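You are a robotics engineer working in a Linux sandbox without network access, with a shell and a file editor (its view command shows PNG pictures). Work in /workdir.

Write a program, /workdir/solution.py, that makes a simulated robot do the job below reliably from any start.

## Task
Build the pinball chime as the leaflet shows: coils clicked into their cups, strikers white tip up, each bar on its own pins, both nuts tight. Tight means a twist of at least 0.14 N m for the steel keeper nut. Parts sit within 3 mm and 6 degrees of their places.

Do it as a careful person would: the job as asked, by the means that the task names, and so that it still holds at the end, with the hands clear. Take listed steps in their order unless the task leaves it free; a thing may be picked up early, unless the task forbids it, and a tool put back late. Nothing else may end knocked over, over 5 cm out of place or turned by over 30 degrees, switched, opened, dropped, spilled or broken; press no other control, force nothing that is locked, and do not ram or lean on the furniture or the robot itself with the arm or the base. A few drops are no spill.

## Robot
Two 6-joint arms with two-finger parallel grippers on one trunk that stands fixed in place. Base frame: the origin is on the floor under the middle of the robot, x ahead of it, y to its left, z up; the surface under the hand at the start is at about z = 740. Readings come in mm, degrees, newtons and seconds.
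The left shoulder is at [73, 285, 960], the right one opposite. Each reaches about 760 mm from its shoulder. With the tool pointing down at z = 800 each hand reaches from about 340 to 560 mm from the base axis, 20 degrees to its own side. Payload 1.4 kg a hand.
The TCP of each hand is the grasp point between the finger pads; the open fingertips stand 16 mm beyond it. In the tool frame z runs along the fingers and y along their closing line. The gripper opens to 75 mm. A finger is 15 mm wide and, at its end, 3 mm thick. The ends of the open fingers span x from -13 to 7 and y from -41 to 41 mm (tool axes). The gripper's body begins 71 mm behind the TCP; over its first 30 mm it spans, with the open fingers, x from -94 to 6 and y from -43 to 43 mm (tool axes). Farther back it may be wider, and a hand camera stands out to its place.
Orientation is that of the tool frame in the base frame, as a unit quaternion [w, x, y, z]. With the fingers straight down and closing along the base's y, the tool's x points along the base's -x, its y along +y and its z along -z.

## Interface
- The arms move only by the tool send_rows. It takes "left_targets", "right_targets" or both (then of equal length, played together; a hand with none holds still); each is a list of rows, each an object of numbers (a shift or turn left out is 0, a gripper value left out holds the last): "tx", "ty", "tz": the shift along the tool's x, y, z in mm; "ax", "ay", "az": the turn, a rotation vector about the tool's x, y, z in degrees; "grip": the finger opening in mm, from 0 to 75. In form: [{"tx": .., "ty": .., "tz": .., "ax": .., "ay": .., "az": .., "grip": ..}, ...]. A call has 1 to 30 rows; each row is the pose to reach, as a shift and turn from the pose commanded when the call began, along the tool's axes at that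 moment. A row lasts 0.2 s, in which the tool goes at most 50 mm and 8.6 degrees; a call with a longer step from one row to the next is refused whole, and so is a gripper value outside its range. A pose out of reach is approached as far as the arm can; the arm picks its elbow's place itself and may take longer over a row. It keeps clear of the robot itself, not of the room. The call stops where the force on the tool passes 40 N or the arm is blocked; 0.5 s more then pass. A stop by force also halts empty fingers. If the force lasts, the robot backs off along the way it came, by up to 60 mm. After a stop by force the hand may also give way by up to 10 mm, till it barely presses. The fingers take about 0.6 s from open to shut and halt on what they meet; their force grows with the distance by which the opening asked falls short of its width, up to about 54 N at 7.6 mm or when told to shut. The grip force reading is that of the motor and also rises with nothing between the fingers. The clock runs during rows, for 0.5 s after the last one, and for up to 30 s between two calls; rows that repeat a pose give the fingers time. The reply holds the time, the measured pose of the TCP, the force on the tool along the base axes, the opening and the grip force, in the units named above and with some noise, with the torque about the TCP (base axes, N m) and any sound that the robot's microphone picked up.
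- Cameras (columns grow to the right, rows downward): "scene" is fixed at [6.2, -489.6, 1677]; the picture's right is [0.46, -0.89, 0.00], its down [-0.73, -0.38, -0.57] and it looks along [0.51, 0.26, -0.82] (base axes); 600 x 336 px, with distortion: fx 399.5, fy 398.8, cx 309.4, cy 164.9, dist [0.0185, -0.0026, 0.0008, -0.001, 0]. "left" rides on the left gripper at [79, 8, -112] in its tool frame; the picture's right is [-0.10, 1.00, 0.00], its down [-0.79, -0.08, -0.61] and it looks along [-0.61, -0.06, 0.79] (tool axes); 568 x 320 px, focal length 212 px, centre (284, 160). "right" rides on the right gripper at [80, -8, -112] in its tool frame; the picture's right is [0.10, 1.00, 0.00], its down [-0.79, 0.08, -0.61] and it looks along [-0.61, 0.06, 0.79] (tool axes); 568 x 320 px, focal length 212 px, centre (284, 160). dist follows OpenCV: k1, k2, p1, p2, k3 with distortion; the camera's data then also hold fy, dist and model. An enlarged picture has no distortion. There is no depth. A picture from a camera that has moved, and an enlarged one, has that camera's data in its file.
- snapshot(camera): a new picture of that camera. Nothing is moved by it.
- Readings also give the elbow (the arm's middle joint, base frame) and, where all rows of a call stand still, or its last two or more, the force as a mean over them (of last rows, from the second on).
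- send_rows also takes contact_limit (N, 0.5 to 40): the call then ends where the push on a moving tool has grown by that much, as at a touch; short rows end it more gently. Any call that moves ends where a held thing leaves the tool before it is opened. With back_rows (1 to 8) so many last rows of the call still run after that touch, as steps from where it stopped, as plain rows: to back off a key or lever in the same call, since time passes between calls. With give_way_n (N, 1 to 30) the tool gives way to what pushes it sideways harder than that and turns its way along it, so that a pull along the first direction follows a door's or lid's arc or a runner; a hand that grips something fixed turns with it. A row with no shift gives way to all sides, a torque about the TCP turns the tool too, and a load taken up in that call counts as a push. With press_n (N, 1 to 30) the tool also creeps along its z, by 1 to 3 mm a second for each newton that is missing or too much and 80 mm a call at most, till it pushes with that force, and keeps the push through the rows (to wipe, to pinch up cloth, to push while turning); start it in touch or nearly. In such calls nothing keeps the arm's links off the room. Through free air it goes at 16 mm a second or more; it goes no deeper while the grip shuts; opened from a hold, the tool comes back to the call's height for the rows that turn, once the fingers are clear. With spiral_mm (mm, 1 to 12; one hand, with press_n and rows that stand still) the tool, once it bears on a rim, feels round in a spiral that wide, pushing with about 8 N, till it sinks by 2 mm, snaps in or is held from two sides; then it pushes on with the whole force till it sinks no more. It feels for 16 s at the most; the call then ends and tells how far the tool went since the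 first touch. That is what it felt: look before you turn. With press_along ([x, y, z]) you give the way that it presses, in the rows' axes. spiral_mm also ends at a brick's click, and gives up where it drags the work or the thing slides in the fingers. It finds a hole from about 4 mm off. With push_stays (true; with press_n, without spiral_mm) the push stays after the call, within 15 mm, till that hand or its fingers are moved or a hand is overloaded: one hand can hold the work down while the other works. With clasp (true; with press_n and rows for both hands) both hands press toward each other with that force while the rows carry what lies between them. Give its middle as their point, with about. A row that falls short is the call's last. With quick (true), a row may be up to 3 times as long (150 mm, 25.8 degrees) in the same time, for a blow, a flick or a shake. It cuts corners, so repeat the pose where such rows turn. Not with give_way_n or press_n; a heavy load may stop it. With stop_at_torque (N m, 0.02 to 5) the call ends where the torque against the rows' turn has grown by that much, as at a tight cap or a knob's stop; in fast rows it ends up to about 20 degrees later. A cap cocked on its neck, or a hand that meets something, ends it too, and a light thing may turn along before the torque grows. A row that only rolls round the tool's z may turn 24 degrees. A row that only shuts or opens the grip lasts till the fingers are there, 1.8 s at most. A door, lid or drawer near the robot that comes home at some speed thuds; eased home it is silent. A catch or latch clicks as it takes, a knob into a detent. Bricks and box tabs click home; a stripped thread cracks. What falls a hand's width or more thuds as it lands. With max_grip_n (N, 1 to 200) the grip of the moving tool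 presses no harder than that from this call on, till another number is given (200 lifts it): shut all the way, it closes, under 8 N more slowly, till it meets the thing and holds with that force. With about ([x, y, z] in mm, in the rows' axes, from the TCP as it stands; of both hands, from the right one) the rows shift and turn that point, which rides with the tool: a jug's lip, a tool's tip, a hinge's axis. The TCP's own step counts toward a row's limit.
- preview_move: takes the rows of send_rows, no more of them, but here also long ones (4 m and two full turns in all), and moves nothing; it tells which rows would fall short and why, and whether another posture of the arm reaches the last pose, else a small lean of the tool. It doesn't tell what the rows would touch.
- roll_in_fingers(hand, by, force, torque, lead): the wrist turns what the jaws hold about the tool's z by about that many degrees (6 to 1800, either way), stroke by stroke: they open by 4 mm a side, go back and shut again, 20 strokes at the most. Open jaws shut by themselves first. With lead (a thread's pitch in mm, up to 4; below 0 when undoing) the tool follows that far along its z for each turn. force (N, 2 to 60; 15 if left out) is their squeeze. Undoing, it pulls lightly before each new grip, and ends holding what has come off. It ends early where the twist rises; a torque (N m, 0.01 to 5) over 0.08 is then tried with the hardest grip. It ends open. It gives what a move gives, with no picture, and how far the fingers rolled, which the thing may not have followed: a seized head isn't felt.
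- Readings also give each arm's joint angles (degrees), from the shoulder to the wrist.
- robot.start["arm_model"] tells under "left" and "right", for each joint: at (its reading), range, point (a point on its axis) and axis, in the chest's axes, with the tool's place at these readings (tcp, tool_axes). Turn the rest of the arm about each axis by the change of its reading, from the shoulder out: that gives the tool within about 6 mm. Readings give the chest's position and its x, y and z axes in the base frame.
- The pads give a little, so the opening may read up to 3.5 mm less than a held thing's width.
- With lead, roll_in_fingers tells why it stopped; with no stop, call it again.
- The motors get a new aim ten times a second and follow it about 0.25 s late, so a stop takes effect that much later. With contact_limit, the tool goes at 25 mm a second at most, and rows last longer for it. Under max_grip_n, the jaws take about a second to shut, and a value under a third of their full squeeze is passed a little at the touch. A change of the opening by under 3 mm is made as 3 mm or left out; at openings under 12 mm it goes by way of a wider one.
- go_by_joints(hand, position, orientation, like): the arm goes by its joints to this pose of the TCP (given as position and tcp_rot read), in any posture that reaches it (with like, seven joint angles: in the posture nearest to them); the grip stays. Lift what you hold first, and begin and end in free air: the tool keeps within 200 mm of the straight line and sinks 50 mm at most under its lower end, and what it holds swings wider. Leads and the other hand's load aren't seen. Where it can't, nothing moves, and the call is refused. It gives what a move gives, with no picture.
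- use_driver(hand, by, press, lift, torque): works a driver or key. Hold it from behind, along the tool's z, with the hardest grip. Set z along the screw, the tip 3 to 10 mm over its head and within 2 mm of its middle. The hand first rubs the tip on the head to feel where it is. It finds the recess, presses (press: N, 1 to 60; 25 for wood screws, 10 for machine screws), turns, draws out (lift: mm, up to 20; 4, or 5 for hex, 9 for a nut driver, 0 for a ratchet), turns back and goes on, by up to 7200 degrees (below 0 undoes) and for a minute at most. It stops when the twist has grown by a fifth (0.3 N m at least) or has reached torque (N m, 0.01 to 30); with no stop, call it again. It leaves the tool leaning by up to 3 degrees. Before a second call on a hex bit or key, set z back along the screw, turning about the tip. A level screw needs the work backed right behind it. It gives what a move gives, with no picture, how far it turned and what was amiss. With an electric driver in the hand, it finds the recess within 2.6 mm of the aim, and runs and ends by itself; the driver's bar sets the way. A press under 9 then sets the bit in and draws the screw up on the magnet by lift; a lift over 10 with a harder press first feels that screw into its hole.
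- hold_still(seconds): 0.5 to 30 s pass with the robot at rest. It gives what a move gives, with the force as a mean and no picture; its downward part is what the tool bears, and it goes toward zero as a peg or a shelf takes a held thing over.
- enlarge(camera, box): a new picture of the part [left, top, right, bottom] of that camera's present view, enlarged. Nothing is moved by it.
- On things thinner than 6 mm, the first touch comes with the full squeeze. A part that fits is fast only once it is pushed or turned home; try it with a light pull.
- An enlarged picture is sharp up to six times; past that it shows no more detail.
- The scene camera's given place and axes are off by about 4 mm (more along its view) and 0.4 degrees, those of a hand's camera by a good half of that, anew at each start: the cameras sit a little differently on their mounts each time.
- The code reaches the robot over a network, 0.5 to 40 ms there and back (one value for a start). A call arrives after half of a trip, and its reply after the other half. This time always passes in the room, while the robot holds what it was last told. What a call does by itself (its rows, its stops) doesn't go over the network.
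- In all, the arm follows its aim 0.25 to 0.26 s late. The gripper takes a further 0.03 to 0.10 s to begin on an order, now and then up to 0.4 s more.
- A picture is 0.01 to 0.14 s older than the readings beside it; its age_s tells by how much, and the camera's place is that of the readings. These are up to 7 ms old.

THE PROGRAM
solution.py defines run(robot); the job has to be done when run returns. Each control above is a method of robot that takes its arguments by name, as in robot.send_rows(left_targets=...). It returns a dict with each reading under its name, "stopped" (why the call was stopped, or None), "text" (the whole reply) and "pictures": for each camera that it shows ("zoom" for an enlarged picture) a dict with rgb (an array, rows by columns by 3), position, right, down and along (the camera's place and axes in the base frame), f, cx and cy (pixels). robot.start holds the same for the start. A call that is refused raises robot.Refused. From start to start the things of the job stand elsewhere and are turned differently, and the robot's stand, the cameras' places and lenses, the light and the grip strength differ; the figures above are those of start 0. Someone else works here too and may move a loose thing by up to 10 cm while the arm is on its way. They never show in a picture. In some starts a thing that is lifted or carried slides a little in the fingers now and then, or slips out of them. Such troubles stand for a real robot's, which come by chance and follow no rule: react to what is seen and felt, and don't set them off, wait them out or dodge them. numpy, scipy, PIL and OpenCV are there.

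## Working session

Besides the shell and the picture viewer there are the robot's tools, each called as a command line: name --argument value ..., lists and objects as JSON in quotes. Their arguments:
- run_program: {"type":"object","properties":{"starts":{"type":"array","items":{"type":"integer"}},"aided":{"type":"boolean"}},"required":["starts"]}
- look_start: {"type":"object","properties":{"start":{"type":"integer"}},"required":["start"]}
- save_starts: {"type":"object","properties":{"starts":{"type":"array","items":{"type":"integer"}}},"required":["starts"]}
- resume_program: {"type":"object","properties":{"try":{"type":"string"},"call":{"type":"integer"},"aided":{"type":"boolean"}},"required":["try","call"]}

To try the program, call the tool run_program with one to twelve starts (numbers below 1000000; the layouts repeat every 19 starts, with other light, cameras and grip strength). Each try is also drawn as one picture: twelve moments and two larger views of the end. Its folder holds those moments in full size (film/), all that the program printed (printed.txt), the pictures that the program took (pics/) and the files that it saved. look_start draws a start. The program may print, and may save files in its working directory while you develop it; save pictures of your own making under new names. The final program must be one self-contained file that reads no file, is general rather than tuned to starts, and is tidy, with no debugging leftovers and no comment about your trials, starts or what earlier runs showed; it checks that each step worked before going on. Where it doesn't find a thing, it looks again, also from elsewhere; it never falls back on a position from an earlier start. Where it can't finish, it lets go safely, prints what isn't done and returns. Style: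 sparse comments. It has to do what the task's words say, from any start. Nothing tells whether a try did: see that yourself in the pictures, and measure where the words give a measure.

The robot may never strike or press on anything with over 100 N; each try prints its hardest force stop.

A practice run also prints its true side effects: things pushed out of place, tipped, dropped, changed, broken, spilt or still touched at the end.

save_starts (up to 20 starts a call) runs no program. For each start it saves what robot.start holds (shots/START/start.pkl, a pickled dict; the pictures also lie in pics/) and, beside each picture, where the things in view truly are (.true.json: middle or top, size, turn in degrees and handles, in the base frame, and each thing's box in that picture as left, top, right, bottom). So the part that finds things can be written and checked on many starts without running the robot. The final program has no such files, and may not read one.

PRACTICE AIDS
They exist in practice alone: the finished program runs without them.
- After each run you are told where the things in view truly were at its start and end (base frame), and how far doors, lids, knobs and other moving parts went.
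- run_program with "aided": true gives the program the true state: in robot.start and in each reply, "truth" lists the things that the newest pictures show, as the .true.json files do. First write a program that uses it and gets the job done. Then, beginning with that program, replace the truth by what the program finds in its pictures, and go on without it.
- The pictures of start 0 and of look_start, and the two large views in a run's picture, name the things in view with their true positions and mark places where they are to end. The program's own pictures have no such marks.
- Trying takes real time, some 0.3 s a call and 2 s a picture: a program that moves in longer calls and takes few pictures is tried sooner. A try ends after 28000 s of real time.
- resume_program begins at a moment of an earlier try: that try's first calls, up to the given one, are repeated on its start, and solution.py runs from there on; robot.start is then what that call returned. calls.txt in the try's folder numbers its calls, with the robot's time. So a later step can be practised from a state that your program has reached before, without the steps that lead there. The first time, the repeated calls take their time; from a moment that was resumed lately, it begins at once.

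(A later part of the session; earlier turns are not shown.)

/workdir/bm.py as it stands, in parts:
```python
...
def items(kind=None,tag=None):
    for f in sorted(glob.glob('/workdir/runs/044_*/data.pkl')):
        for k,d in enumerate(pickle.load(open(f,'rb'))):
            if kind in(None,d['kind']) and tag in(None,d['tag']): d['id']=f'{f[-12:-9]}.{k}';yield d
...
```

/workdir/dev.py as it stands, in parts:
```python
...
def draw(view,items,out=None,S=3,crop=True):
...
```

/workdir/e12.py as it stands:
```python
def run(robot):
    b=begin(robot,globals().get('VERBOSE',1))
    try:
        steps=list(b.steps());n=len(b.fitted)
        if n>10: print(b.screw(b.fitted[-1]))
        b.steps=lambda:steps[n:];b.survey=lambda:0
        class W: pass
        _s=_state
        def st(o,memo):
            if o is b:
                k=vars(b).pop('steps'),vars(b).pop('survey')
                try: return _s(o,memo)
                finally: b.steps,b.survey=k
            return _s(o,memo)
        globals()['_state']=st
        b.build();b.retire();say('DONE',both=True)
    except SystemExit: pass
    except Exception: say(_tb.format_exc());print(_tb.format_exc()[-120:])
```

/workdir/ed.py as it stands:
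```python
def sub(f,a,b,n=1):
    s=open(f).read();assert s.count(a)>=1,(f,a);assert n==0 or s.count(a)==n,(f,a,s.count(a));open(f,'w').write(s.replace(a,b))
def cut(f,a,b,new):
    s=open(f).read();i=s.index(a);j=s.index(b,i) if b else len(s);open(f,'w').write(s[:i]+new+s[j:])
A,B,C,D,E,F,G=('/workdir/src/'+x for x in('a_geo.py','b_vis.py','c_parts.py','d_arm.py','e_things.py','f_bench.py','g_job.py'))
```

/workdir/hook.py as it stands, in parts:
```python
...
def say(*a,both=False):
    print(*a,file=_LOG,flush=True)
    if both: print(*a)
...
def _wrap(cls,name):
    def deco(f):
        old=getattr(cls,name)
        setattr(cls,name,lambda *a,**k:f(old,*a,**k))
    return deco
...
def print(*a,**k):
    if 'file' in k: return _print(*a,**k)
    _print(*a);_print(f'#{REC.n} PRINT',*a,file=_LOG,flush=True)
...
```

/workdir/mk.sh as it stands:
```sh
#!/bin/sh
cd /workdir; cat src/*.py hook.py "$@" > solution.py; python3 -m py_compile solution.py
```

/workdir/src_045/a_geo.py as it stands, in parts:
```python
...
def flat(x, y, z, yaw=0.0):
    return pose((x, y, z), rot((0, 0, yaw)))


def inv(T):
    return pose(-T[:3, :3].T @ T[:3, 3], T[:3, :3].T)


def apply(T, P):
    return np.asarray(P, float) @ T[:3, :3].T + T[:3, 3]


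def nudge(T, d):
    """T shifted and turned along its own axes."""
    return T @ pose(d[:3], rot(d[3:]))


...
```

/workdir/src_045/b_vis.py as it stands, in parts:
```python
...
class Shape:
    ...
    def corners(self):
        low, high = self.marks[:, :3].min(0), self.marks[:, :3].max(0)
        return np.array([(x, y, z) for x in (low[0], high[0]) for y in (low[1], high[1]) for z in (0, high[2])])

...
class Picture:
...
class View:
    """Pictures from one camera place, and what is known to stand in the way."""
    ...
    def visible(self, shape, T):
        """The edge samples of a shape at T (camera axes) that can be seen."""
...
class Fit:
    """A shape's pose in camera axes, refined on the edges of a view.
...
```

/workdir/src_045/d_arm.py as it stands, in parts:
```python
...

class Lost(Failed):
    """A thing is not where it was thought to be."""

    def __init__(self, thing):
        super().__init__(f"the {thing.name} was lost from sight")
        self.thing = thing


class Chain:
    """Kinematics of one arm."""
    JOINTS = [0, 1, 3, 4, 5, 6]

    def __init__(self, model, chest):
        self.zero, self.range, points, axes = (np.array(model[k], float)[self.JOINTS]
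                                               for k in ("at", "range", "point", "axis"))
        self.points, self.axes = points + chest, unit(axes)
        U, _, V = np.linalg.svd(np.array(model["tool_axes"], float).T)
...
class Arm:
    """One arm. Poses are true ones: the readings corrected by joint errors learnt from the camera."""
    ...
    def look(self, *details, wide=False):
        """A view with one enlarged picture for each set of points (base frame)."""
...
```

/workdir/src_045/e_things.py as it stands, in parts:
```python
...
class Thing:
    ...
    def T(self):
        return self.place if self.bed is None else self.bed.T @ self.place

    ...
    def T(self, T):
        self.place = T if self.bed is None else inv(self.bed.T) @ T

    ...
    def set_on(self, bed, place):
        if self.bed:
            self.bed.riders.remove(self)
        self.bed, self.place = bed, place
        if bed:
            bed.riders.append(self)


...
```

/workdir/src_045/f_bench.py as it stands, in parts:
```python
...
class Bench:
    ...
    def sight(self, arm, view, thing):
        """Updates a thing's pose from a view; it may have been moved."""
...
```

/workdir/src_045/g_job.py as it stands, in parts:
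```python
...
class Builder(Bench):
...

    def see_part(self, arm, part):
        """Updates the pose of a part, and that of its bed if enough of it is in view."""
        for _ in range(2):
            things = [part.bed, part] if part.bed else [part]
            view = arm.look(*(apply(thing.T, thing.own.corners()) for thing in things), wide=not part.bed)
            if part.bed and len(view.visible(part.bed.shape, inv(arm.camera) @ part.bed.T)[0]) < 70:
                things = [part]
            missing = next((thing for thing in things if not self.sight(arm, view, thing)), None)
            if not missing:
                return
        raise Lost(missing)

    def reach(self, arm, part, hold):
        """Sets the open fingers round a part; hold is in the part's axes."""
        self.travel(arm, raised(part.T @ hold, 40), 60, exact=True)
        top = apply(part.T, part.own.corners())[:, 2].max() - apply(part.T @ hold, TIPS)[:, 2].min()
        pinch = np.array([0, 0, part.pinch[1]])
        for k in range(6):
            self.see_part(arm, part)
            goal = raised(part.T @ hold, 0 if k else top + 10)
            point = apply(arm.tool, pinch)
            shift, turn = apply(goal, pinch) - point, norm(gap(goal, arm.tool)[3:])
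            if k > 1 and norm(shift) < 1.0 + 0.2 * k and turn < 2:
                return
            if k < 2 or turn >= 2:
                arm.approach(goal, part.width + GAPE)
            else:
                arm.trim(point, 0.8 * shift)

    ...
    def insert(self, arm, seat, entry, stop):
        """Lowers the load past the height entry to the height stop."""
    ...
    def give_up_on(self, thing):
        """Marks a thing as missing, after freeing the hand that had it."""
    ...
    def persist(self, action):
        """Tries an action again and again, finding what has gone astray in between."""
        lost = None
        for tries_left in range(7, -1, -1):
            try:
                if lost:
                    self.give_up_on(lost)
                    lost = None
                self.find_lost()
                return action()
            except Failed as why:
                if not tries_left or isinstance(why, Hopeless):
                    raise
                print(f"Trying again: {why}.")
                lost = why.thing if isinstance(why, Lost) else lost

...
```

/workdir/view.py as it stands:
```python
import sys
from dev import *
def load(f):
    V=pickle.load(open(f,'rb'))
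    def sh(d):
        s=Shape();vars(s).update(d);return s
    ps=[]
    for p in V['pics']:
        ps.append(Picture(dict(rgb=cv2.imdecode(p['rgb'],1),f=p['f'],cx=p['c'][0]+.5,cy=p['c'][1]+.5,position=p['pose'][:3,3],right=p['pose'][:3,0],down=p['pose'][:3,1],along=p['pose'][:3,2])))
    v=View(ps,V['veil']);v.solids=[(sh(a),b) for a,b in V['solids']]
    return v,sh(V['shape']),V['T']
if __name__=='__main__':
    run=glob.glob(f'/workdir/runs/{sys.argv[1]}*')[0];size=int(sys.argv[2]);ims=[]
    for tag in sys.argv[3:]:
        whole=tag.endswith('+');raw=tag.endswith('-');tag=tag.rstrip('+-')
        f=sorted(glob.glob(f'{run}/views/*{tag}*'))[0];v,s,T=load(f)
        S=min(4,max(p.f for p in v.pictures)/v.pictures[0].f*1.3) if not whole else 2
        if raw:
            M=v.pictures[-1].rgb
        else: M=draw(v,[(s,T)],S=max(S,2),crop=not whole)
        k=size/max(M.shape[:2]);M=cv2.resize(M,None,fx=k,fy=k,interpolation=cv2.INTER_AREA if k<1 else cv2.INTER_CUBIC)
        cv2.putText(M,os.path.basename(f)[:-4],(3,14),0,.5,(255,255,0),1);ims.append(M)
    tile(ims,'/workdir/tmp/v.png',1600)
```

```bash
cd /workdir; ls runs/046_start212/pics | sed -n 1,400p | grep "^0\(7\|8\)" | tr '\n' ' '; cat runs/046_start212/pics/081_right.json 2>/dev/null | head -c 600; echo; cat dev.py
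```

```text
070_right.json 070_right.png 071_zoom.json 071_zoom.png 072_zoom.json 072_zoom.png 073_zoom.json 073_zoom.png 074_zoom.json 074_zoom.png 075_zoom.json 075_zoom.png 076_zoom.json 076_zoom.png 081_left.json 081_left.png 082_zoom.json 082_zoom.png 083_zoom.json 083_zoom.png 084_zoom.json 084_zoom.png 085_zoom.json 085_zoom.png 086_zoom.json 086_zoom.png 087_zoom.json 087_zoom.png 
import glob,pickle,os,sys
import numpy as np,cv2
np.set_printoptions(precision=2,suppress=True,linewidth=200)
def source(upto='z'):
    return ''.join(open(f).read() for f in sorted(glob.glob('/workdir/src/*.py')) if os.path.basename(f)[0]<=upto)
exec(compile(source(),'src','exec'))
def canvas(view,S=3):
    b=view.pictures[0];W,H=b.size
    M=cv2.resize(b.rgb,(int(W*S),int(H*S)),interpolation=cv2.INTER_CUBIC)
    F=b.f*S;C=(b.c+.5)*S-.5
    for p in view.pictures[1:]:
        k=F/p.f;A=np.array([[k,0,C[0]-k*p.c[0]],[0,k,C[1]-k*p.c[1]]])
        cv2.warpAffine(p.rgb,A,M.shape[1::-1],M,flags=cv2.INTER_LINEAR,borderMode=cv2.BORDER_TRANSPARENT)
    return M,F,C
def draw(view,items,out=None,S=3,crop=True):
    M,F,C=canvas(view,S);U=[]
    for h in view.veil: cv2.polylines(M,[np.int32(h*F+C)],True,(255,0,255),1)
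    for shape,T in items:
        k,P,X,n,tone,w=view.visible(shape,T)
        if not len(k): continue
        off,st,g=view.find_edges(X,n,tone,1.0)
        near=(st*np.exp(-.5*(off/(1.3*(0.1+0.7*g[:,None])))**2)).max(1)
        uv=F*X[:,:2]/X[:,2:]+C;U.append(uv)
        for u,nn,q in zip(uv,n,near):
            t=np.array([nn[1],-nn[0]])*1.5
            cv2.line(M,tuple(np.int32((u-t)*16)),tuple(np.int32((u+t)*16)),(0,255,0) if q>.4 else (255,255,0),1,cv2.LINE_AA,4)
    if crop and U:
        U=np.vstack(U);a=np.maximum(U.min(0)-25,0).astype(int);b=(U.max(0)+25).astype(int)
        M=M[a[1]:b[1],a[0]:b[0]]
    if out: cv2.imwrite(out,M[...,::-1])
    return M
def tile(ims,out,width=1900):
    rows=[];cur=[];w=0
    for i in ims:
        if w+i.shape[1]>width and cur: rows.append(cur);cur=[];w=0
        cur.append(i);w+=i.shape[1]+4
    rows.append(cur)
    H=sum(max(i.shape[0] for i in r)+4 for r in rows);W=max(sum(i.shape[1]+4 for i in r) for r in rows)
    M=np.zeros((H,W,3),np.uint8);y=0
    for r in rows:
        x=0
        for i in r: M[y:y+i.shape[0],x:x+i.shape[1]]=i;x+=i.shape[1]+4
        y+=max(i.shape[0] for i in r)+4
    cv2.imwrite(out,M[...,::-1])
def calibrate(build,g,free,cases,rounds=4,reach=1.5,sigma=(20,20,20,6,6,6),verbose=True):
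    """cases: list of [view,T]; refines geometry g and the poses."""
    for it in range(rounds):
        sh=build(g);A=np.zeros((len(free),)*2);b=np.zeros(len(free));rs=[]
        alts=[build(dict(g,**{k:g[k]+1e-3})) for k in free]
        for c in cases:
            view,T=c[:2]
            f=Fit(view,sh,T,sigma,reach);c[1]=T=f.T
            k,P,X,n,tone,w=view.visible(sh,T)
            wd=max(reach*0.6**it/1.5,0.25)
            off,st,gr=view.find_edges(X,n,tone,2.5*wd)
            like=st*np.exp(-.5*(off/wd)**2);j=like.argmax(1);tot=like.max(1);aim=off[np.arange(len(j)),j]
            way=np.c_[n,-np.sum(n*X[:,:2],1)/X[:,2]]@T[:3,:3]
            J=np.c_[way,np.radians(np.cross(P,way))];eye=inv(T)[:3,3]
            Jg=np.array([np.sum((a.edges(eye)[0][k]-P)*way,1)/1e-3 for a in alts]).T
            ww=tot/(tot+.25)/(0.1+.7*gr)**2
            H=J.T@(J*ww[:,None])+np.diag(1/np.array(sigma,float)**2);B=J.T@(Jg*ww[:,None])
            A+=Jg.T@(Jg*ww[:,None])-B.T@np.linalg.solve(H,B);b+=Jg.T@(ww*aim)-B.T@np.linalg.solve(H,J.T@(ww*aim))
            rs.append(f.score)
        A+=np.eye(len(free))*.3
        d=np.linalg.solve(A,b);sd=np.sqrt(np.diag(np.linalg.inv(A)))
        for k,x in zip(free,d): g[k]+=x
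    if verbose: print(np.array(rs),' '.join(f'{k}={g[k]:.2f}({s:.2f})' for k,s in zip(free,sd)))
    return g
def plot(series,title='',size=(310,250)):
    W,H=size;M=np.full((H,W,3),255,np.uint8)
    X=np.concatenate([s[0] for s in series]);Y=np.concatenate([s[1] for s in series])
    x0,x1,y0,y1=X.min(),X.max()+1e-9,Y.min(),Y.max()+1e-9
    f=lambda x,y:(int(10+(x-x0)/(x1-x0)*(W-20)),int(H-20-(y-y0)/(y1-y0)*(H-40)))
    cv2.line(M,f(0,y0),f(0,y1),(200,200,200));cv2.line(M,f(x0,0),f(x1,0),(200,200,200))
    for (x,y,line),c in zip(series,[(0,0,255),(255,0,0),(0,150,0),(0,0,0)]):
        P=[f(a,b) for a,b in zip(x,y)]
        for p in P: cv2.circle(M,p,2,c,-1)
        if line: cv2.polylines(M,[np.int32(P)],False,c,1)
    cv2.putText(M,f'{title} y {y0:.2f}..{y1:.2f}',(3,12),0,.42,(0,0,0));cv2.putText(M,f'x {x0:.2f}..{x1:.2f}',(3,H-4),0,.42,(0,0,0))
    return M
```

```bash
cd /workdir; grep -h "sees parts block" runs/04[357]*/log.txt | awk '{print $6}' | sort -n | awk '{a[NR]=$1} END{print NR, a[1],a[int(NR*.002)+1],a[int(NR*.01)],a[int(NR*.05)],a[int(NR*.2)],a[int(NR*.5)]}'; grep -c "MISSED parts block" runs/0[34]*/log.txt | grep -v ":0"; grep -h "sees chime\|sees frame" runs/04[357]*/log.txt | awk '{print $5}' | sort -n | awk '{a[NR]=$1} END{print NR, a[1],a[int(NR*.002)+1],a[int(NR*.01)],a[int(NR*.05)],a[int(NR*.2)],a[int(NR*.5)]}'; grep -v "load " runs/047_start212/log.txt | sed -n '/^#1[5-9][0-9] PLAN/,$p' | cut -c1-170 | head -30
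```

```text
945 0.57 0.57 0.69 0.78 0.83 0.88
runs/043_start175/log.txt:2
2645 0.60 0.62 0.65 0.68 0.73 0.78
#159 PLAN coil [ 618.98 -121.64  760.43] right merit 0.75 tilt 32 [-1.06  0.   28.7 ] VIA (array([390.,  40., 740.]), 0, 4) 1.4 s
  #161 TRUTH chime coil [ 541. -132.  781.] -87.0 0
   #163 wait
  #165 r sees parts block 0.58 n=282 d=[ 1.33 -1.24  0.52  0.13 -0.19  0.29] at [ 551.75 -138.46  739.92    0.06   -0.32  -76.43]
  #165 MISSED coil [(0.04, 123), (0.04, 123), (0.05, 103), (0.07, 96), (0.05, 103), (0.05, 123), (0.05, 120), (0.05, 103)]
  #168 r sees parts block 0.58 n=284 d=[-0.06  0.07  0.03 -0.04 -0.07 -0.11] at [ 551.65 -138.14  739.97   -0.     -0.32  -76.56]
  #168 MISSED coil [(0.04, 124), (0.05, 123), (0.05, 103), (0.08, 96), (0.05, 103), (0.05, 123), (0.05, 123), (0.05, 107)]
#168 PRINT Trying again: the coil was lost from sight.
  #177 CANDS coil 170 ['0.62/0.61 l0 [ 550. -109.  780.]'] truth []
  #180 CANDS coil 18 ['0.79/0.75 l0 [ 549. -107.  780.]', '0.79/0.75 l0 [ 549. -107.  780.]', '0.79/0.75 l0 [ 549. -107.  780.]', '0.79/0.75 l0 [ 549. -107.  780.]'] trut
  #180 r sees coil 0.79 n=123 d=[-30.36   4.94  20.29   0.04   0.41  76.56] at [ 549.31 -107.4   760.16    0.08    0.05   -0.  ]
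  #180 discover ['coil'] ['0.79/0.75', '0.79/0.75', '0.79/0.75', '0.79/0.75', '0.62/0.61', '0.44/0.37', '0.40/0.31', '0.40/0.31'] []
#180 PLAN coil [ 549.31 -107.4   760.16] right merit 0.63 tilt 32 [-1.06  0.   28.7 ] VIA (array([390.,  40., 740.]), 0, 4) 1.1 s
  #184 r sees parts block 0.71 n=420 d=[-2.16  0.7  -0.63 -0.27  1.52  0.28] at [ 552.15 -136.38  739.4     0.58    0.95  -76.4 ]
  #184 r sees coil 0.78 n=115 d=[ 0.35 -0.41 -0.59 -0.25 -0.19 -0.  ] at [ 550.29 -106.48  760.34    0.72    0.17    0.16]
  #188 r sees parts block 0.73 n=461 d=[-0.02  0.21 -0.24  0.01 -0.31  0.3 ] at [ 552.58 -136.8   739.41    0.3     0.57  -76.18]
  #188 r sees coil 0.81 n=115 d=[ 0.22 -0.33 -0.54 -0.16 -0.17  0.  ] at [ 550.78 -107.08  760.16    0.39    0.07    0.38]
  #192 r sees parts block 0.76 n=537 d=[-0.22 -0.25 -0.15  0.22 -0.36 -0.47] at [ 552.22 -136.7   739.46    0.2     0.09  -76.67]
  #192 r sees coil 0.72 n=115 d=[ 0.46 -0.6  -0.37 -0.07 -0.02  0.  ] at [ 551.03 -107.45  760.19    0.13   -0.07   -0.12]
  #196 r sees parts block 0.77 n=570 d=[-0.6   0.1  -0.19  0.08  0.04 -0.01] at [ 552.09 -136.29  739.43    0.24    0.06  -76.73]
  #196 r sees coil 0.70 n=113 d=[ 0.13 -0.31 -0.23 -0.02 -0.06  0.  ] at [ 551.04 -107.34  760.3     0.19   -0.16   -0.17]
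   #199 wait
```

```bash
cd /workdir; cat > q16.py <<'E'
from dev import *
import json
from PIL import Image
fs=sorted(glob.glob('runs/046_start212/pics/*.json'))
def pic(f):
    d=json.load(open(f));d['rgb']=np.array(Image.open(f[:-4]+'png').convert('RGB'));return d
print(json.load(open(fs[70])))
for f in fs[50:80]:
    d=json.load(open(f));print(os.path.basename(f),np.round(d['position']),round(d['f']))
E
python3 q16.py
```

```text
{'position': [291.8, -219.5, 1086.7], 'right': [-0.4305, 0.9019, -0.0337], 'down': [0.6318, 0.3278, 0.7024], 'along': [0.6446, 0.2811, -0.7109], 'f': 557.3, 'cx': -176.9, 'cy': 125.9, 'age_s': 0.042}
102_right.json [ 349. -217. 1088.] 212
103_zoom.json [ 349. -217. 1088.] 557
104_zoom.json [ 349. -217. 1088.] 557
105_zoom.json [ 349. -217. 1088.] 557
106_zoom.json [ 349. -217. 1088.] 557
107_zoom.json [ 349. -217. 1088.] 557
108_zoom.json [ 349. -217. 1088.] 557
112_right.json [ 397. -220. 1071.] 212
113_zoom.json [ 397. -220. 1071.] 557
114_zoom.json [ 397. -220. 1071.] 557
115_zoom.json [ 397. -220. 1071.] 557
116_zoom.json [ 397. -220. 1071.] 557
117_zoom.json [ 397. -220. 1071.] 557
118_zoom.json [ 397. -220. 1071.] 557
122_right.json [ 292. -220. 1087.] 212
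123_zoom.json [ 292. -220. 1087.] 557
124_zoom.json [ 292. -220. 1087.] 557
125_zoom.json [ 292. -220. 1087.] 557
126_zoom.json [ 292. -220. 1087.] 557
127_zoom.json [ 292. -220. 1087.] 557
128_zoom.json [ 292. -220. 1087.] 557
132_zoom.json [ 484. -142.  916.] 732
133_right.json [ 484. -142.  916.] 212
135_zoom.json [ 484. -142.  915.] 732
136_right.json [ 484. -142.  915.] 212
140_right.json [ 348. -218. 1086.] 212
141_zoom.json [ 348. -218. 1086.] 557
142_zoom.json [ 348. -218. 1086.] 557
143_zoom.json [ 348. -218. 1086.] 557
144_zoom.json [ 348. -218. 1086.] 557
```

```bash
cd /workdir; cat > q16.py <<'E'
from dev import *
import json
from PIL import Image
def pic(n):
    f=glob.glob(f'runs/046_start212/pics/{n:03d}_*.json')[0]
    d=json.load(open(f));d['rgb']=np.array(Image.open(f[:-4]+'png').convert('RGB'));return Picture(d)
import view as V
v0,_,_=V.load(sorted(glob.glob('runs/047_start212/views/0165_parts*'))[0])
old=Arm.__init__;Arm.__init__=lambda *a:None
class R: start={}
b=Builder(R());Arm.__init__=old
ims=[]
v=View([pic(132),pic(133)],v0.veil);cam=v.pictures[0].pose
T0=inv(cam)@flat(541,-160,740,-80)
b.coils[0].set_on(None,None);s1=b.block.shape;b.coils[0].set_on(b.block,flat(-64,68,21));s2=b.block.shape
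best=max((Fit(v,s1,nudge(T0,np.array([x,y,z,0,0,0.])),(20,20,20,4,4,4),14) for x in(-20,0,20) for y in(-20,0,20) for z in (-10,10)),key=lambda f:f.score)
for name,s in(('without the moved coil',s1),('with it',s2),('bare',b.block.own)):
    f=Fit(v,s,best.T,(8,8,8,1,1,3),4);print(name,round(f.score,2),f.count)
draw(v,[(s2,best.T)],'tmp/v.png',2.5,False)
E
python3 q16.py
```

```text
without the moved coil 0.77 256
with it 0.54 368
bare 0.72 63
```

View /workdir/tmp/v.png

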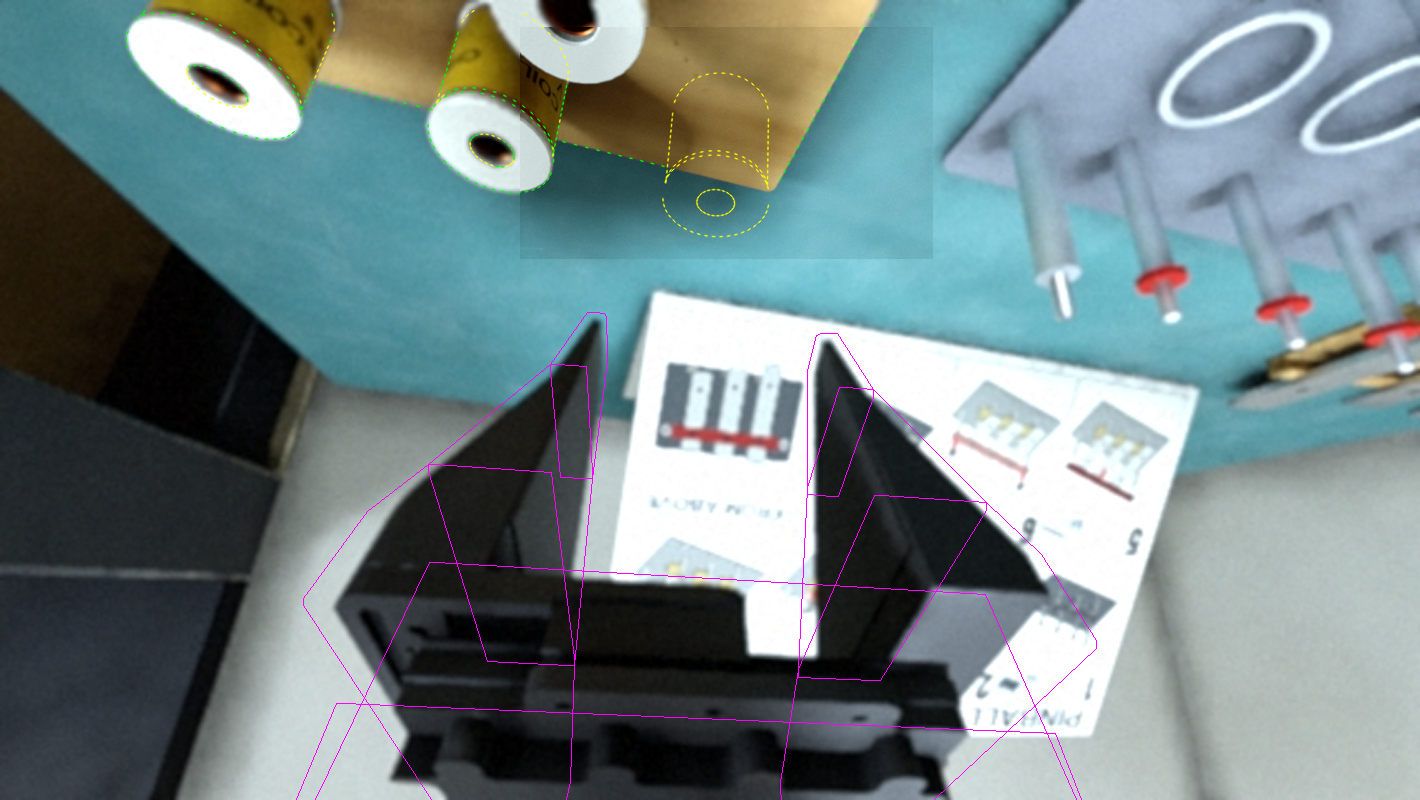

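```bash
cd /workdir; python3 - <<'E'
from ed import *
cut(D,'class Lost(Failed):','class Chain:','''class Lost(Failed):
    """Things are not where they were thought to be."""

    def __init__(self, *things):
        super().__init__(f"the {things[0].name} was lost from sight")
        self.things = things


''')
cut(G,'    def see_part(self','    def reach(self','''    def see_part(self, arm, part):
        """Updates the pose of a part, and that of its bed if enough of it is in view.

        The block is known by the parts on it too, so a moved part can make it look missing.
        """
        bed = part.bed
        for _ in range(2):
            view = arm.look(*(apply(thing.T, thing.own.corners()) for thing in (bed, part) if thing), wide=not bed)
            in_view = bed and len(view.visible(bed.shape, inv(arm.camera) @ bed.T)[0]) >= 70
            missing = [bed] if in_view and not self.sight(arm, view, bed) else []
            if self.frame not in missing:
                if self.sight(arm, view, part):
                    return
                missing.insert(0, part)
        raise Lost(*missing)

''')
sub(G,'''        lost = None
        for tries_left''','''        lost = []
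        for tries_left''')
sub(G,'''                if lost:
                    self.give_up_on(lost)
                    lost = None
''','''                while lost:
                    self.give_up_on(lost[0])
                    del lost[0]
''')
sub(G,'lost = why.thing if isinstance(why, Lost) else lost','lost = list(why.things) if isinstance(why, Lost) else lost')
E
grep -n "\.thing\b" src/*.py hook.py e1[268].py; awk 'length>120' src/*.py; ls runs/047_start212 | head
cat > e20.py <<'E'
_begin=begin
def begin(robot,verbose=1):
    b=_begin(robot,verbose)
    for a in b.arms:
        a.state.update({k:v for k,v in robot.start.items() if k!='pictures'});a.aim=a.read;a.parked=None
    return b
STOP=330
E
./mk.sh runs/047_start212/ck_00*survey.txt e20.py e12.py
```

```text
calls.txt
ck_0073_survey.txt
ck_0159_coil.txt
film
film.png
log.txt
pics
printed.txt
solution.py
views
```

resume_program --try "046_start212" --call 79 --aided true

```text
start 212: the program ran to its end; ended at 422 s after 258 calls; force stops 0; side effects: none; picture: runs/048_start212/film.png
truly, at the start (base frame, mm): chime frame middle [502.0, 109.0, 784.0], turned -78.0 degrees; chime striker middle [530.0, -99.0, 773.0], turned -80.0 degrees; long chime bar middle [565.0, 354.0, 756.0], turned -69.0 degrees; chime striker middle [541.0, -160.0, 773.0], turned -80.0 degrees; medium chime bar middle [517.0, 476.0, 756.0], turned -69.0 degrees; chime striker middle [552.0, -221.0, 773.0], turned -80.0 degrees; short chime bar middle [541.0, 415.0, 756.0], turned -69.0 degrees; red keeper strip middle [343.0, 300.0, 756.0], turned -84.0 degrees; chime coil middle [596.0, -85.0, 781.0], turned -80.0 degrees; chime coil middle [608.0, -148.0, 781.0], turned -80.0 degrees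; chime coil middle [620.0, -211.0, 781.0], turned -80.0 degrees; steel keeper nut middle [471.0, -138.0, 768.0], turned -80.0 degrees; steel keeper nut middle [484.0, -206.0, 768.0], turned -80.0 degrees; keeper rest middle [343.0, 300.0, 747.0], turned 6.0 degrees; chime bar rest middle [541.0, 415.0, 747.0], turned -69.0 degrees
truly, at the end (base frame, mm): chime frame middle [502.0, 109.0, 784.0], turned -78.0 degrees; chime striker middle [530.0, -99.0, 773.0], turned -80.0 degrees; long chime bar middle [565.0, 354.0, 756.0], turned -69.0 degrees; medium chime bar middle [517.0, 476.0, 756.0], turned -69.0 degrees; chime striker middle [552.0, -221.0, 773.0], turned -80.0 degrees; short chime bar middle [541.0, 415.0, 756.0], turned -69.0 degrees; red keeper strip middle [343.0, 300.0, 756.0], turned -84.0 degrees; chime coil middle [483.0, 163.0, 766.0], turned -27.0 degrees; chime coil middle [500.0, 109.0, 766.0], turned 11.0 degrees; chime coil middle [517.0, 55.0, 766.0], turned -73.0 degrees; steel keeper nut middle [471.0, -138.0, 768.0], turned -80.0 degrees; chime parts block middle [541.0, -160.0, 750.0], turned -80.0 degrees; chime leaflet middle [794.0, 169.0, 873.0], turned -78.0 degrees
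Trying again: the coil was lost from sight.
```

```bash
cd /workdir; grep "MISSED\|PRINT\|PLAN\|CANDS\|CHECK\|discover" runs/048_start212/log.txt | cut -c1-150 | head -20; echo; echo "moves by others:"; for f in runs/04[0357]_*/log.txt; do grep -B1 -A0 "PRINT Trying" $f | grep -q MISSED && { echo $f; grep -B3 "PRINT Trying" $f | grep MISSED | cut -c1-90 | head -2; }; done
```

```text
#73 PLAN coil [602.88 -61.72 760.36] right merit 0.72 tilt 36 [-1.18  0.   28.62] VIA (array([390.,  40., 740.]), 0, 4) 1.6 s
  #78 MISSED coil [(0.02, 123), (0.06, 123), (0.09, 106), (0.09, 106), (0.06, 105), (0.06, 123), (0.09, 107), (0.05, 123)]
  #81 MISSED coil [(0.02, 123), (0.06, 123), (0.09, 105), (0.09, 105), (0.07, 107), (0.05, 123), (0.09, 105), (0.02, 123)]
#81 PRINT Trying again: the coil was lost from sight.
  #91 CANDS coil 170 ['0.70/0.63 l0 [ 570. -112.  781.]'] truth []
  #94 CANDS coil 18 ['0.86/0.83 l0 [ 571. -114.  780.]', '0.86/0.83 l0 [ 571. -114.  780.]', '0.86/0.83 l0 [ 571. -114.  780.]'] truth [([561.0, -137.
  #94 discover ['coil'] ['0.86/0.83', '0.86/0.83', '0.86/0.83', '0.70/0.63', '0.40/0.34', '0.34/0.31', '0.36/0.31', '0.32/0.30'] []
#94 PLAN coil [ 570.87 -114.1   760.01] right merit 0.59 tilt 28 [-0.94  0.   28.77] VIA (array([390.,  40., 740.]), 0, 4) 1.1 s
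#132 PLAN coil [390.89  42.21 740.  ] left merit 0.57 tilt 20 [-0.68  0.   28.88]  None 0.8 s
CHECKPOINT 189 coil t 231.0 real 111 {'send_rows': 41, 'hold_still': 10, 'enlarge': 9, 'snapshot': 5}
#189 PLAN coil [ 619.14 -121.56  760.61] right merit 0.75 tilt 32 [-1.06  0.   28.7 ] VIA (array([390.,  40., 740.]), 0, 4) 1.6 s
#223 PLAN coil [391.62  40.54 740.  ] left merit 0.55 tilt 20 [-0.68  0.   28.88]  None 0.5 s
CHECKPOINT 283 coil t 348.8 real 173 {'send_rows': 80, 'hold_still': 19, 'enlarge': 16, 'snapshot': 9}
#283 PLAN coil [ 633.1  -184.35  760.93] right merit 0.35 tilt 36 [-1.18  0.   28.62]  None 0.4 s
CHECKPOINT 327 coil t 408.9 real 210 {'send_rows': 101, 'hold_still': 23, 'enlarge': 20, 'snapshot': 10}
#327 PLAN striker [537.56 -77.29 744.87] left merit 0.54 tilt 40 [-5.14  0.   52.13]  None 1.1 s

moves by others:
runs/043_start168/log.txt
  #118 MISSED coil [(0.06, 123), (0.06, 123), (0.1, 124), (0.09, 118), (0.04, 123), (0.11,
  #121 MISSED coil [(0.06, 123), (0.06, 123), (0.09, 124), (0.11, 119), (0.14, 120), (0.1,
runs/043_start169/log.txt
  #992 MISSED nut [(0.02, 83), (0.02, 83), (0.02, 82), (0.02, 84), (0.02, 83), (0.02, 83),
  #995 MISSED nut [(0.02, 83), (0.02, 83), (0.02, 82), (0.02, 83), (0.02, 83), (0.02, 85),
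runs/043_start175/log.txt
  #180 MISSED parts block [(0.53, 287), (0.53, 287), (0.53, 287), (0.2, 155), (0.53, 288),
  #183 MISSED parts block [(0.53, 288), (0.53, 288), (0.53, 288), (0.2, 155), (0.53, 288),
runs/043_start178/log.txt
  #578 MISSED long bar [(0.49, 78), (0.51, 78), (0.52, 74), (0.48, 78), (0.53, 71), (0.34,
  #581 MISSED long bar [(0.47, 78), (0.47, 78), (0.34, 132), (0.32, 78), (0.36, 62), (0.49
runs/045_start194/log.txt
  #278 MISSED coil [(0.04, 123), (0.04, 123), (0.13, 124), (0.13, 124), (0.12, 124), (0.09
  #281 MISSED coil [(0.05, 123), (0.05, 123), (0.12, 124), (0.12, 124), (0.12, 124), (0.09
runs/047_start212/log.txt
  #165 MISSED coil [(0.04, 123), (0.04, 123), (0.05, 103), (0.07, 96), (0.05, 103), (0.05,
  #168 MISSED coil [(0.04, 124), (0.05, 123), (0.05, 103), (0.08, 96), (0.05, 103), (0.05,
```

```bash
cd /workdir; cat > e21.py <<'E'
STOP=470
_N=[0]
@_wrap(Bench,'sight')
def _(old,s,arm,view,thing):
    if thing is s.block and _N[0]<2:
        _N[0]+=1;say('FORCED block miss');return False
    return old(s,arm,view,thing)
@_wrap(Builder,'plan')
def _(old,s,parts,*a):
    k=len(s.fitted)
    if k in(1,3) and k not in _N[1:]:
        _N.append(k);s.block.T=s.block.T@flat(*((30,-70),(-62,10))[k>1],0,(14,-3)[k>1]);say('FORCED block belief')
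    return old(s,parts,*a)
E
./mk.sh runs/047_start212/ck_00*survey.txt e20.py e21.py e12.py
```

```text
(no output)
```

resume_program --try "046_start212" --call 79 --aided true

```text
start 212: the program ran to its end; ended at 583 s after 398 calls; force stops 0; side effects: ch plunger0 is still touched; picture: runs/049_start212/film.png
truly, at the start (base frame, mm): chime frame middle [502.0, 109.0, 784.0], turned -78.0 degrees; chime striker middle [530.0, -99.0, 773.0], turned -80.0 degrees; long chime bar middle [565.0, 354.0, 756.0], turned -69.0 degrees; chime striker middle [541.0, -160.0, 773.0], turned -80.0 degrees; medium chime bar middle [517.0, 476.0, 756.0], turned -69.0 degrees; chime striker middle [552.0, -221.0, 773.0], turned -80.0 degrees; short chime bar middle [541.0, 415.0, 756.0], turned -69.0 degrees; red keeper strip middle [343.0, 300.0, 756.0], turned -84.0 degrees; chime coil middle [596.0, -85.0, 781.0], turned -80.0 degrees; chime coil middle [608.0, -148.0, 781.0], turned -80.0 degrees; chime coil middle [620.0, -211.0, 781.0], turned -80.0 degrees; steel keeper nut middle [471.0, -138.0, 768.0], turned -80.0 degrees; steel keeper nut middle [484.0, -206.0, 768.0], turned -80.0 degrees; keeper rest middle [343.0, 300.0, 747.0], turned 6.0 degrees; chime bar rest middle [541.0, 415.0, 747.0], turned -69.0 degrees
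truly, at the end (base frame, mm): chime frame middle [502.0, 109.0, 784.0], turned -78.0 degrees; chime striker middle [482.0, 163.0, 817.0], turned -57.0 degrees; long chime bar middle [565.0, 354.0, 756.0], turned -69.0 degrees; chime striker middle [541.0, -160.0, 773.0], turned -80.0 degrees; chime striker middle [552.0, -221.0, 773.0], turned -80.0 degrees; red keeper strip middle [343.0, 300.0, 756.0], turned -84.0 degrees; chime coil middle [483.0, 163.0, 766.0], turned -6.0 degrees; chime coil middle [500.0, 109.0, 766.0], turned 10.0 degrees; chime coil middle [517.0, 55.0, 766.0], turned -73.0 degrees; steel keeper nut middle [471.0, -138.0, 768.0], turned -80.0 degrees; steel keeper nut middle [484.0, -206.0, 768.0], turned -80.0 degrees; keeper rest middle [343.0, 300.0, 747.0], turned 6.0 degrees; chime bar rest middle [541.0, 415.0, 747.0], turned -69.0 degrees; chime leaflet middle [794.0, 169.0, 873.0], turned -78.0 degrees; chime parts block middle [541.0, -160.0, 750.0], turned -80.0 degrees
Trying again: the coil was lost from sight.
Trying again: the coil was lost from sight.
Trying again: the striker was lost from sight.
```

```bash
cd /workdir; grep "MISSED\|PRINT\|PLAN\|CANDS\|CHECK\|discover\|FORCED\|stopped" runs/049_start212/log.txt | cut -c1-130 | head -50
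```

```text
#73 PLAN coil [602.88 -61.72 760.36] right merit 0.72 tilt 36 [-1.18  0.   28.62] VIA (array([390.,  40., 740.]), 0, 4) 1.4 s
FORCED block miss
  #78 MISSED coil [(0.02, 123), (0.06, 123), (0.06, 101), (0.1, 102), (0.06, 106), (0.06, 123), (0.06, 102), (0.05, 123)]
FORCED block miss
  #81 MISSED coil [(0.06, 123), (0.06, 123), (0.04, 102), (0.08, 102), (0.07, 106), (0.06, 123), (0.07, 102), (0.05, 123)]
#81 PRINT Trying again: the coil was lost from sight.
  #90 discover ['parts block'] ['0.70/0.62', '0.70/0.62', '0.70/0.62', '0.70/0.62', '0.42/0.38', '0.28/0.22'] []
  #100 CANDS coil 170 ['0.69/0.63 l0 [ 571. -114.  780.]'] truth []
  #103 CANDS coil 18 ['0.86/0.83 l0 [ 571. -115.  779.]', '0.86/0.83 l0 [ 571. -115.  779.]', '0.86/0.83 l0 [ 571. -115.  779.]'] 
  #103 discover ['coil'] ['0.86/0.83', '0.86/0.83', '0.86/0.83', '0.69/0.63', '0.40/0.34', '0.58/0.32', '0.38/0.31', '0.37/0.30'] 
#103 PLAN coil [ 571.38 -114.7   759.22] right merit 0.73 tilt 24 [-0.81  0.   28.83] VIA (array([390.,  40., 740.]), 0, 4) 1.0 s
#145 PLAN coil [390.79  39.81 740.  ] left merit 0.57 tilt 20 [-0.68  0.   28.88]  None 0.9 s
CHECKPOINT 190 coil t 227.9 real 90 {'send_rows': 44, 'hold_still': 10, 'enlarge': 10, 'snapshot': 5}
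FORCED block belief
#190 PLAN coil [ 551.18 -152.78  760.78] right merit 0.87 tilt 16 [-0.55  0.   28.92] VIA (array([380.,   0., 740.]), 0, 0) 1.5 s
  #196 MISSED parts block [(0.07, 300), (0.09, 326), (0.28, 530), (0.28, 533), (0.26, 370), (0.24, 463), (0.3, 531), (0.13, 293)]
  #196 MISSED coil [(0.08, 120), (0.07, 120), (0.06, 120), (0.06, 120), (0.08, 120), (0.06, 120), (0.07, 120), (0.07, 123)]
  #199 MISSED parts block [(0.08, 301), (0.12, 326), (0.29, 531), (0.25, 371), (0.25, 446), (0.28, 533), (0.17, 295), (0.29, 530)]
  #199 MISSED coil [(0.08, 120), (0.08, 120), (0.07, 120), (0.07, 120), (0.05, 120), (0.08, 120), (0.08, 123), (0.08, 120)]
#199 PRINT Trying again: the coil was lost from sight.
  #208 discover ['parts block'] ['0.74/0.65', '0.74/0.64', '0.74/0.64', '0.74/0.64', '0.36/0.23', '0.11/0.10'] []
  #218 CANDS coil 170 ['0.72/0.05 l0 [ 618. -121.  780.]'] truth []
  #218 discover ['coil'] ['0.63/0.38', '0.62/0.34', '0.39/0.32', '0.26/0.17', '0.35/0.17', '0.48/0.16', '0.21/0.15', '0.21/0.14'] 
  #227 CANDS coil 170 ['0.70/0.69 l0 [ 620. -125.  780.]'] truth []
  #230 CANDS coil 18 ['0.88/0.87 l0 [ 618. -122.  780.]', '0.88/0.87 l0 [ 618. -122.  780.]', '0.88/0.87 l0 [ 618. -122.  780.]', 
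  #230 discover ['coil'] ['0.88/0.87', '0.88/0.87', '0.88/0.87', '0.88/0.87', '0.87/0.86', '0.70/0.69', '0.45/0.38', '0.64/0.37'] 
#230 PLAN coil [ 618.36 -122.33  760.52] right merit 0.75 tilt 32 [-1.06  0.   28.7 ] VIA (array([400.,   0., 740.]), 0, 0) 1.5 s
#271 PLAN coil [401.8    1.97 740.  ] left merit 0.55 tilt 20 [-0.68  0.   28.88]  None 0.5 s
CHECKPOINT 328 coil t 402.4 real 208 {'send_rows': 95, 'hold_still': 21, 'enlarge': 22, 'snapshot': 10}
#328 PLAN coil [ 632.1  -184.41  760.8 ] right merit 0.35 tilt 36 [-1.18  0.   28.62]  None 0.4 s
CHECKPOINT 383 coil t 475.7 real 255 {'send_rows': 121, 'hold_still': 27, 'enlarge': 27, 'snapshot': 12}
FORCED block belief
#383 PLAN striker [535.2  -14.06 744.38] left merit 0.57 tilt 32 [-4.24  0.   52.78]  None 1.1 s
  #389 MISSED parts block [(0.36, 521), (0.39, 519), (0.4, 520), (0.33, 567), (0.39, 519), (0.32, 537), (0.33, 566), (0.26, 490)]
  #389 MISSED striker [(0.23, 67), (0.24, 67), (0.18, 68), (0.22, 68), (0.21, 67), (0.24, 68), (0.24, 67), (0.21, 68)]
  #392 MISSED parts block [(0.37, 522), (0.4, 520), (0.39, 519), (0.32, 567), (0.39, 519), (0.31, 538), (0.32, 566), (0.31, 491)]
  #392 MISSED striker [(0.2, 67), (0.27, 67), (0.19, 68), (0.21, 68), (0.21, 67), (0.21, 68), (0.26, 67), (0.22, 68)]
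#392 PRINT Trying again: the striker was lost from sight.
  #402 discover ['parts block'] ['0.80/0.50', '0.80/0.50', '0.80/0.50', '0.80/0.50', '0.22/0.16', '0.22/0.04'] []
  #411 CANDS striker 170 [] truth []
  #411 discover ['striker'] ['0.87/0.49', '0.87/0.49', '0.53/0.41', '0.57/0.40', '0.44/0.38', '0.51/0.35', '0.86/0.33', '0.86/0.33
  #420 CANDS striker 170 [] truth []
  #420 discover ['striker'] ['0.67/0.41', '0.68/0.39', '0.64/0.38', '0.37/0.36', '0.40/0.35', '0.44/0.35', '0.41/0.34', '0.48/0.33
  #429 CANDS striker 170 ['0.79/0.12 l90 [524. 132. 752.]'] truth []
  #429 discover ['striker'] ['0.66/0.52', '0.61/0.41', '0.48/0.39', '0.40/0.36', '0.50/0.34', '0.40/0.34', '0.33/0.29', '0.32/0.27
  #439 CANDS striker 170 ['0.67/0.63 l89 [557. -92. 768.]', '0.58/0.00 l0 [496. 132. 773.]'] truth []
  #442 CANDS striker 18 ['0.76/0.55 l0 [545. -78. 775.]', '0.77/0.54 l0 [544. -77. 776.]'] truth [([530.0, -99.0, 773.0], 0)]
  #442 discover ['striker'] ['0.67/0.63', '0.76/0.55', '0.70/0.55', '0.77/0.54', '0.64/0.51', '0.52/0.47', '0.52/0.47', '0.47/0.46
#442 PLAN striker [545.05 -78.07 747.25] left merit 0.54 tilt 44 [-5.56  0.   51.75]  None 1.3 s
```

```bash
cd /workdir; rm -rf src_049; cp -r src src_049; ./mk.sh e12.py
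```

```text
(no output)
```

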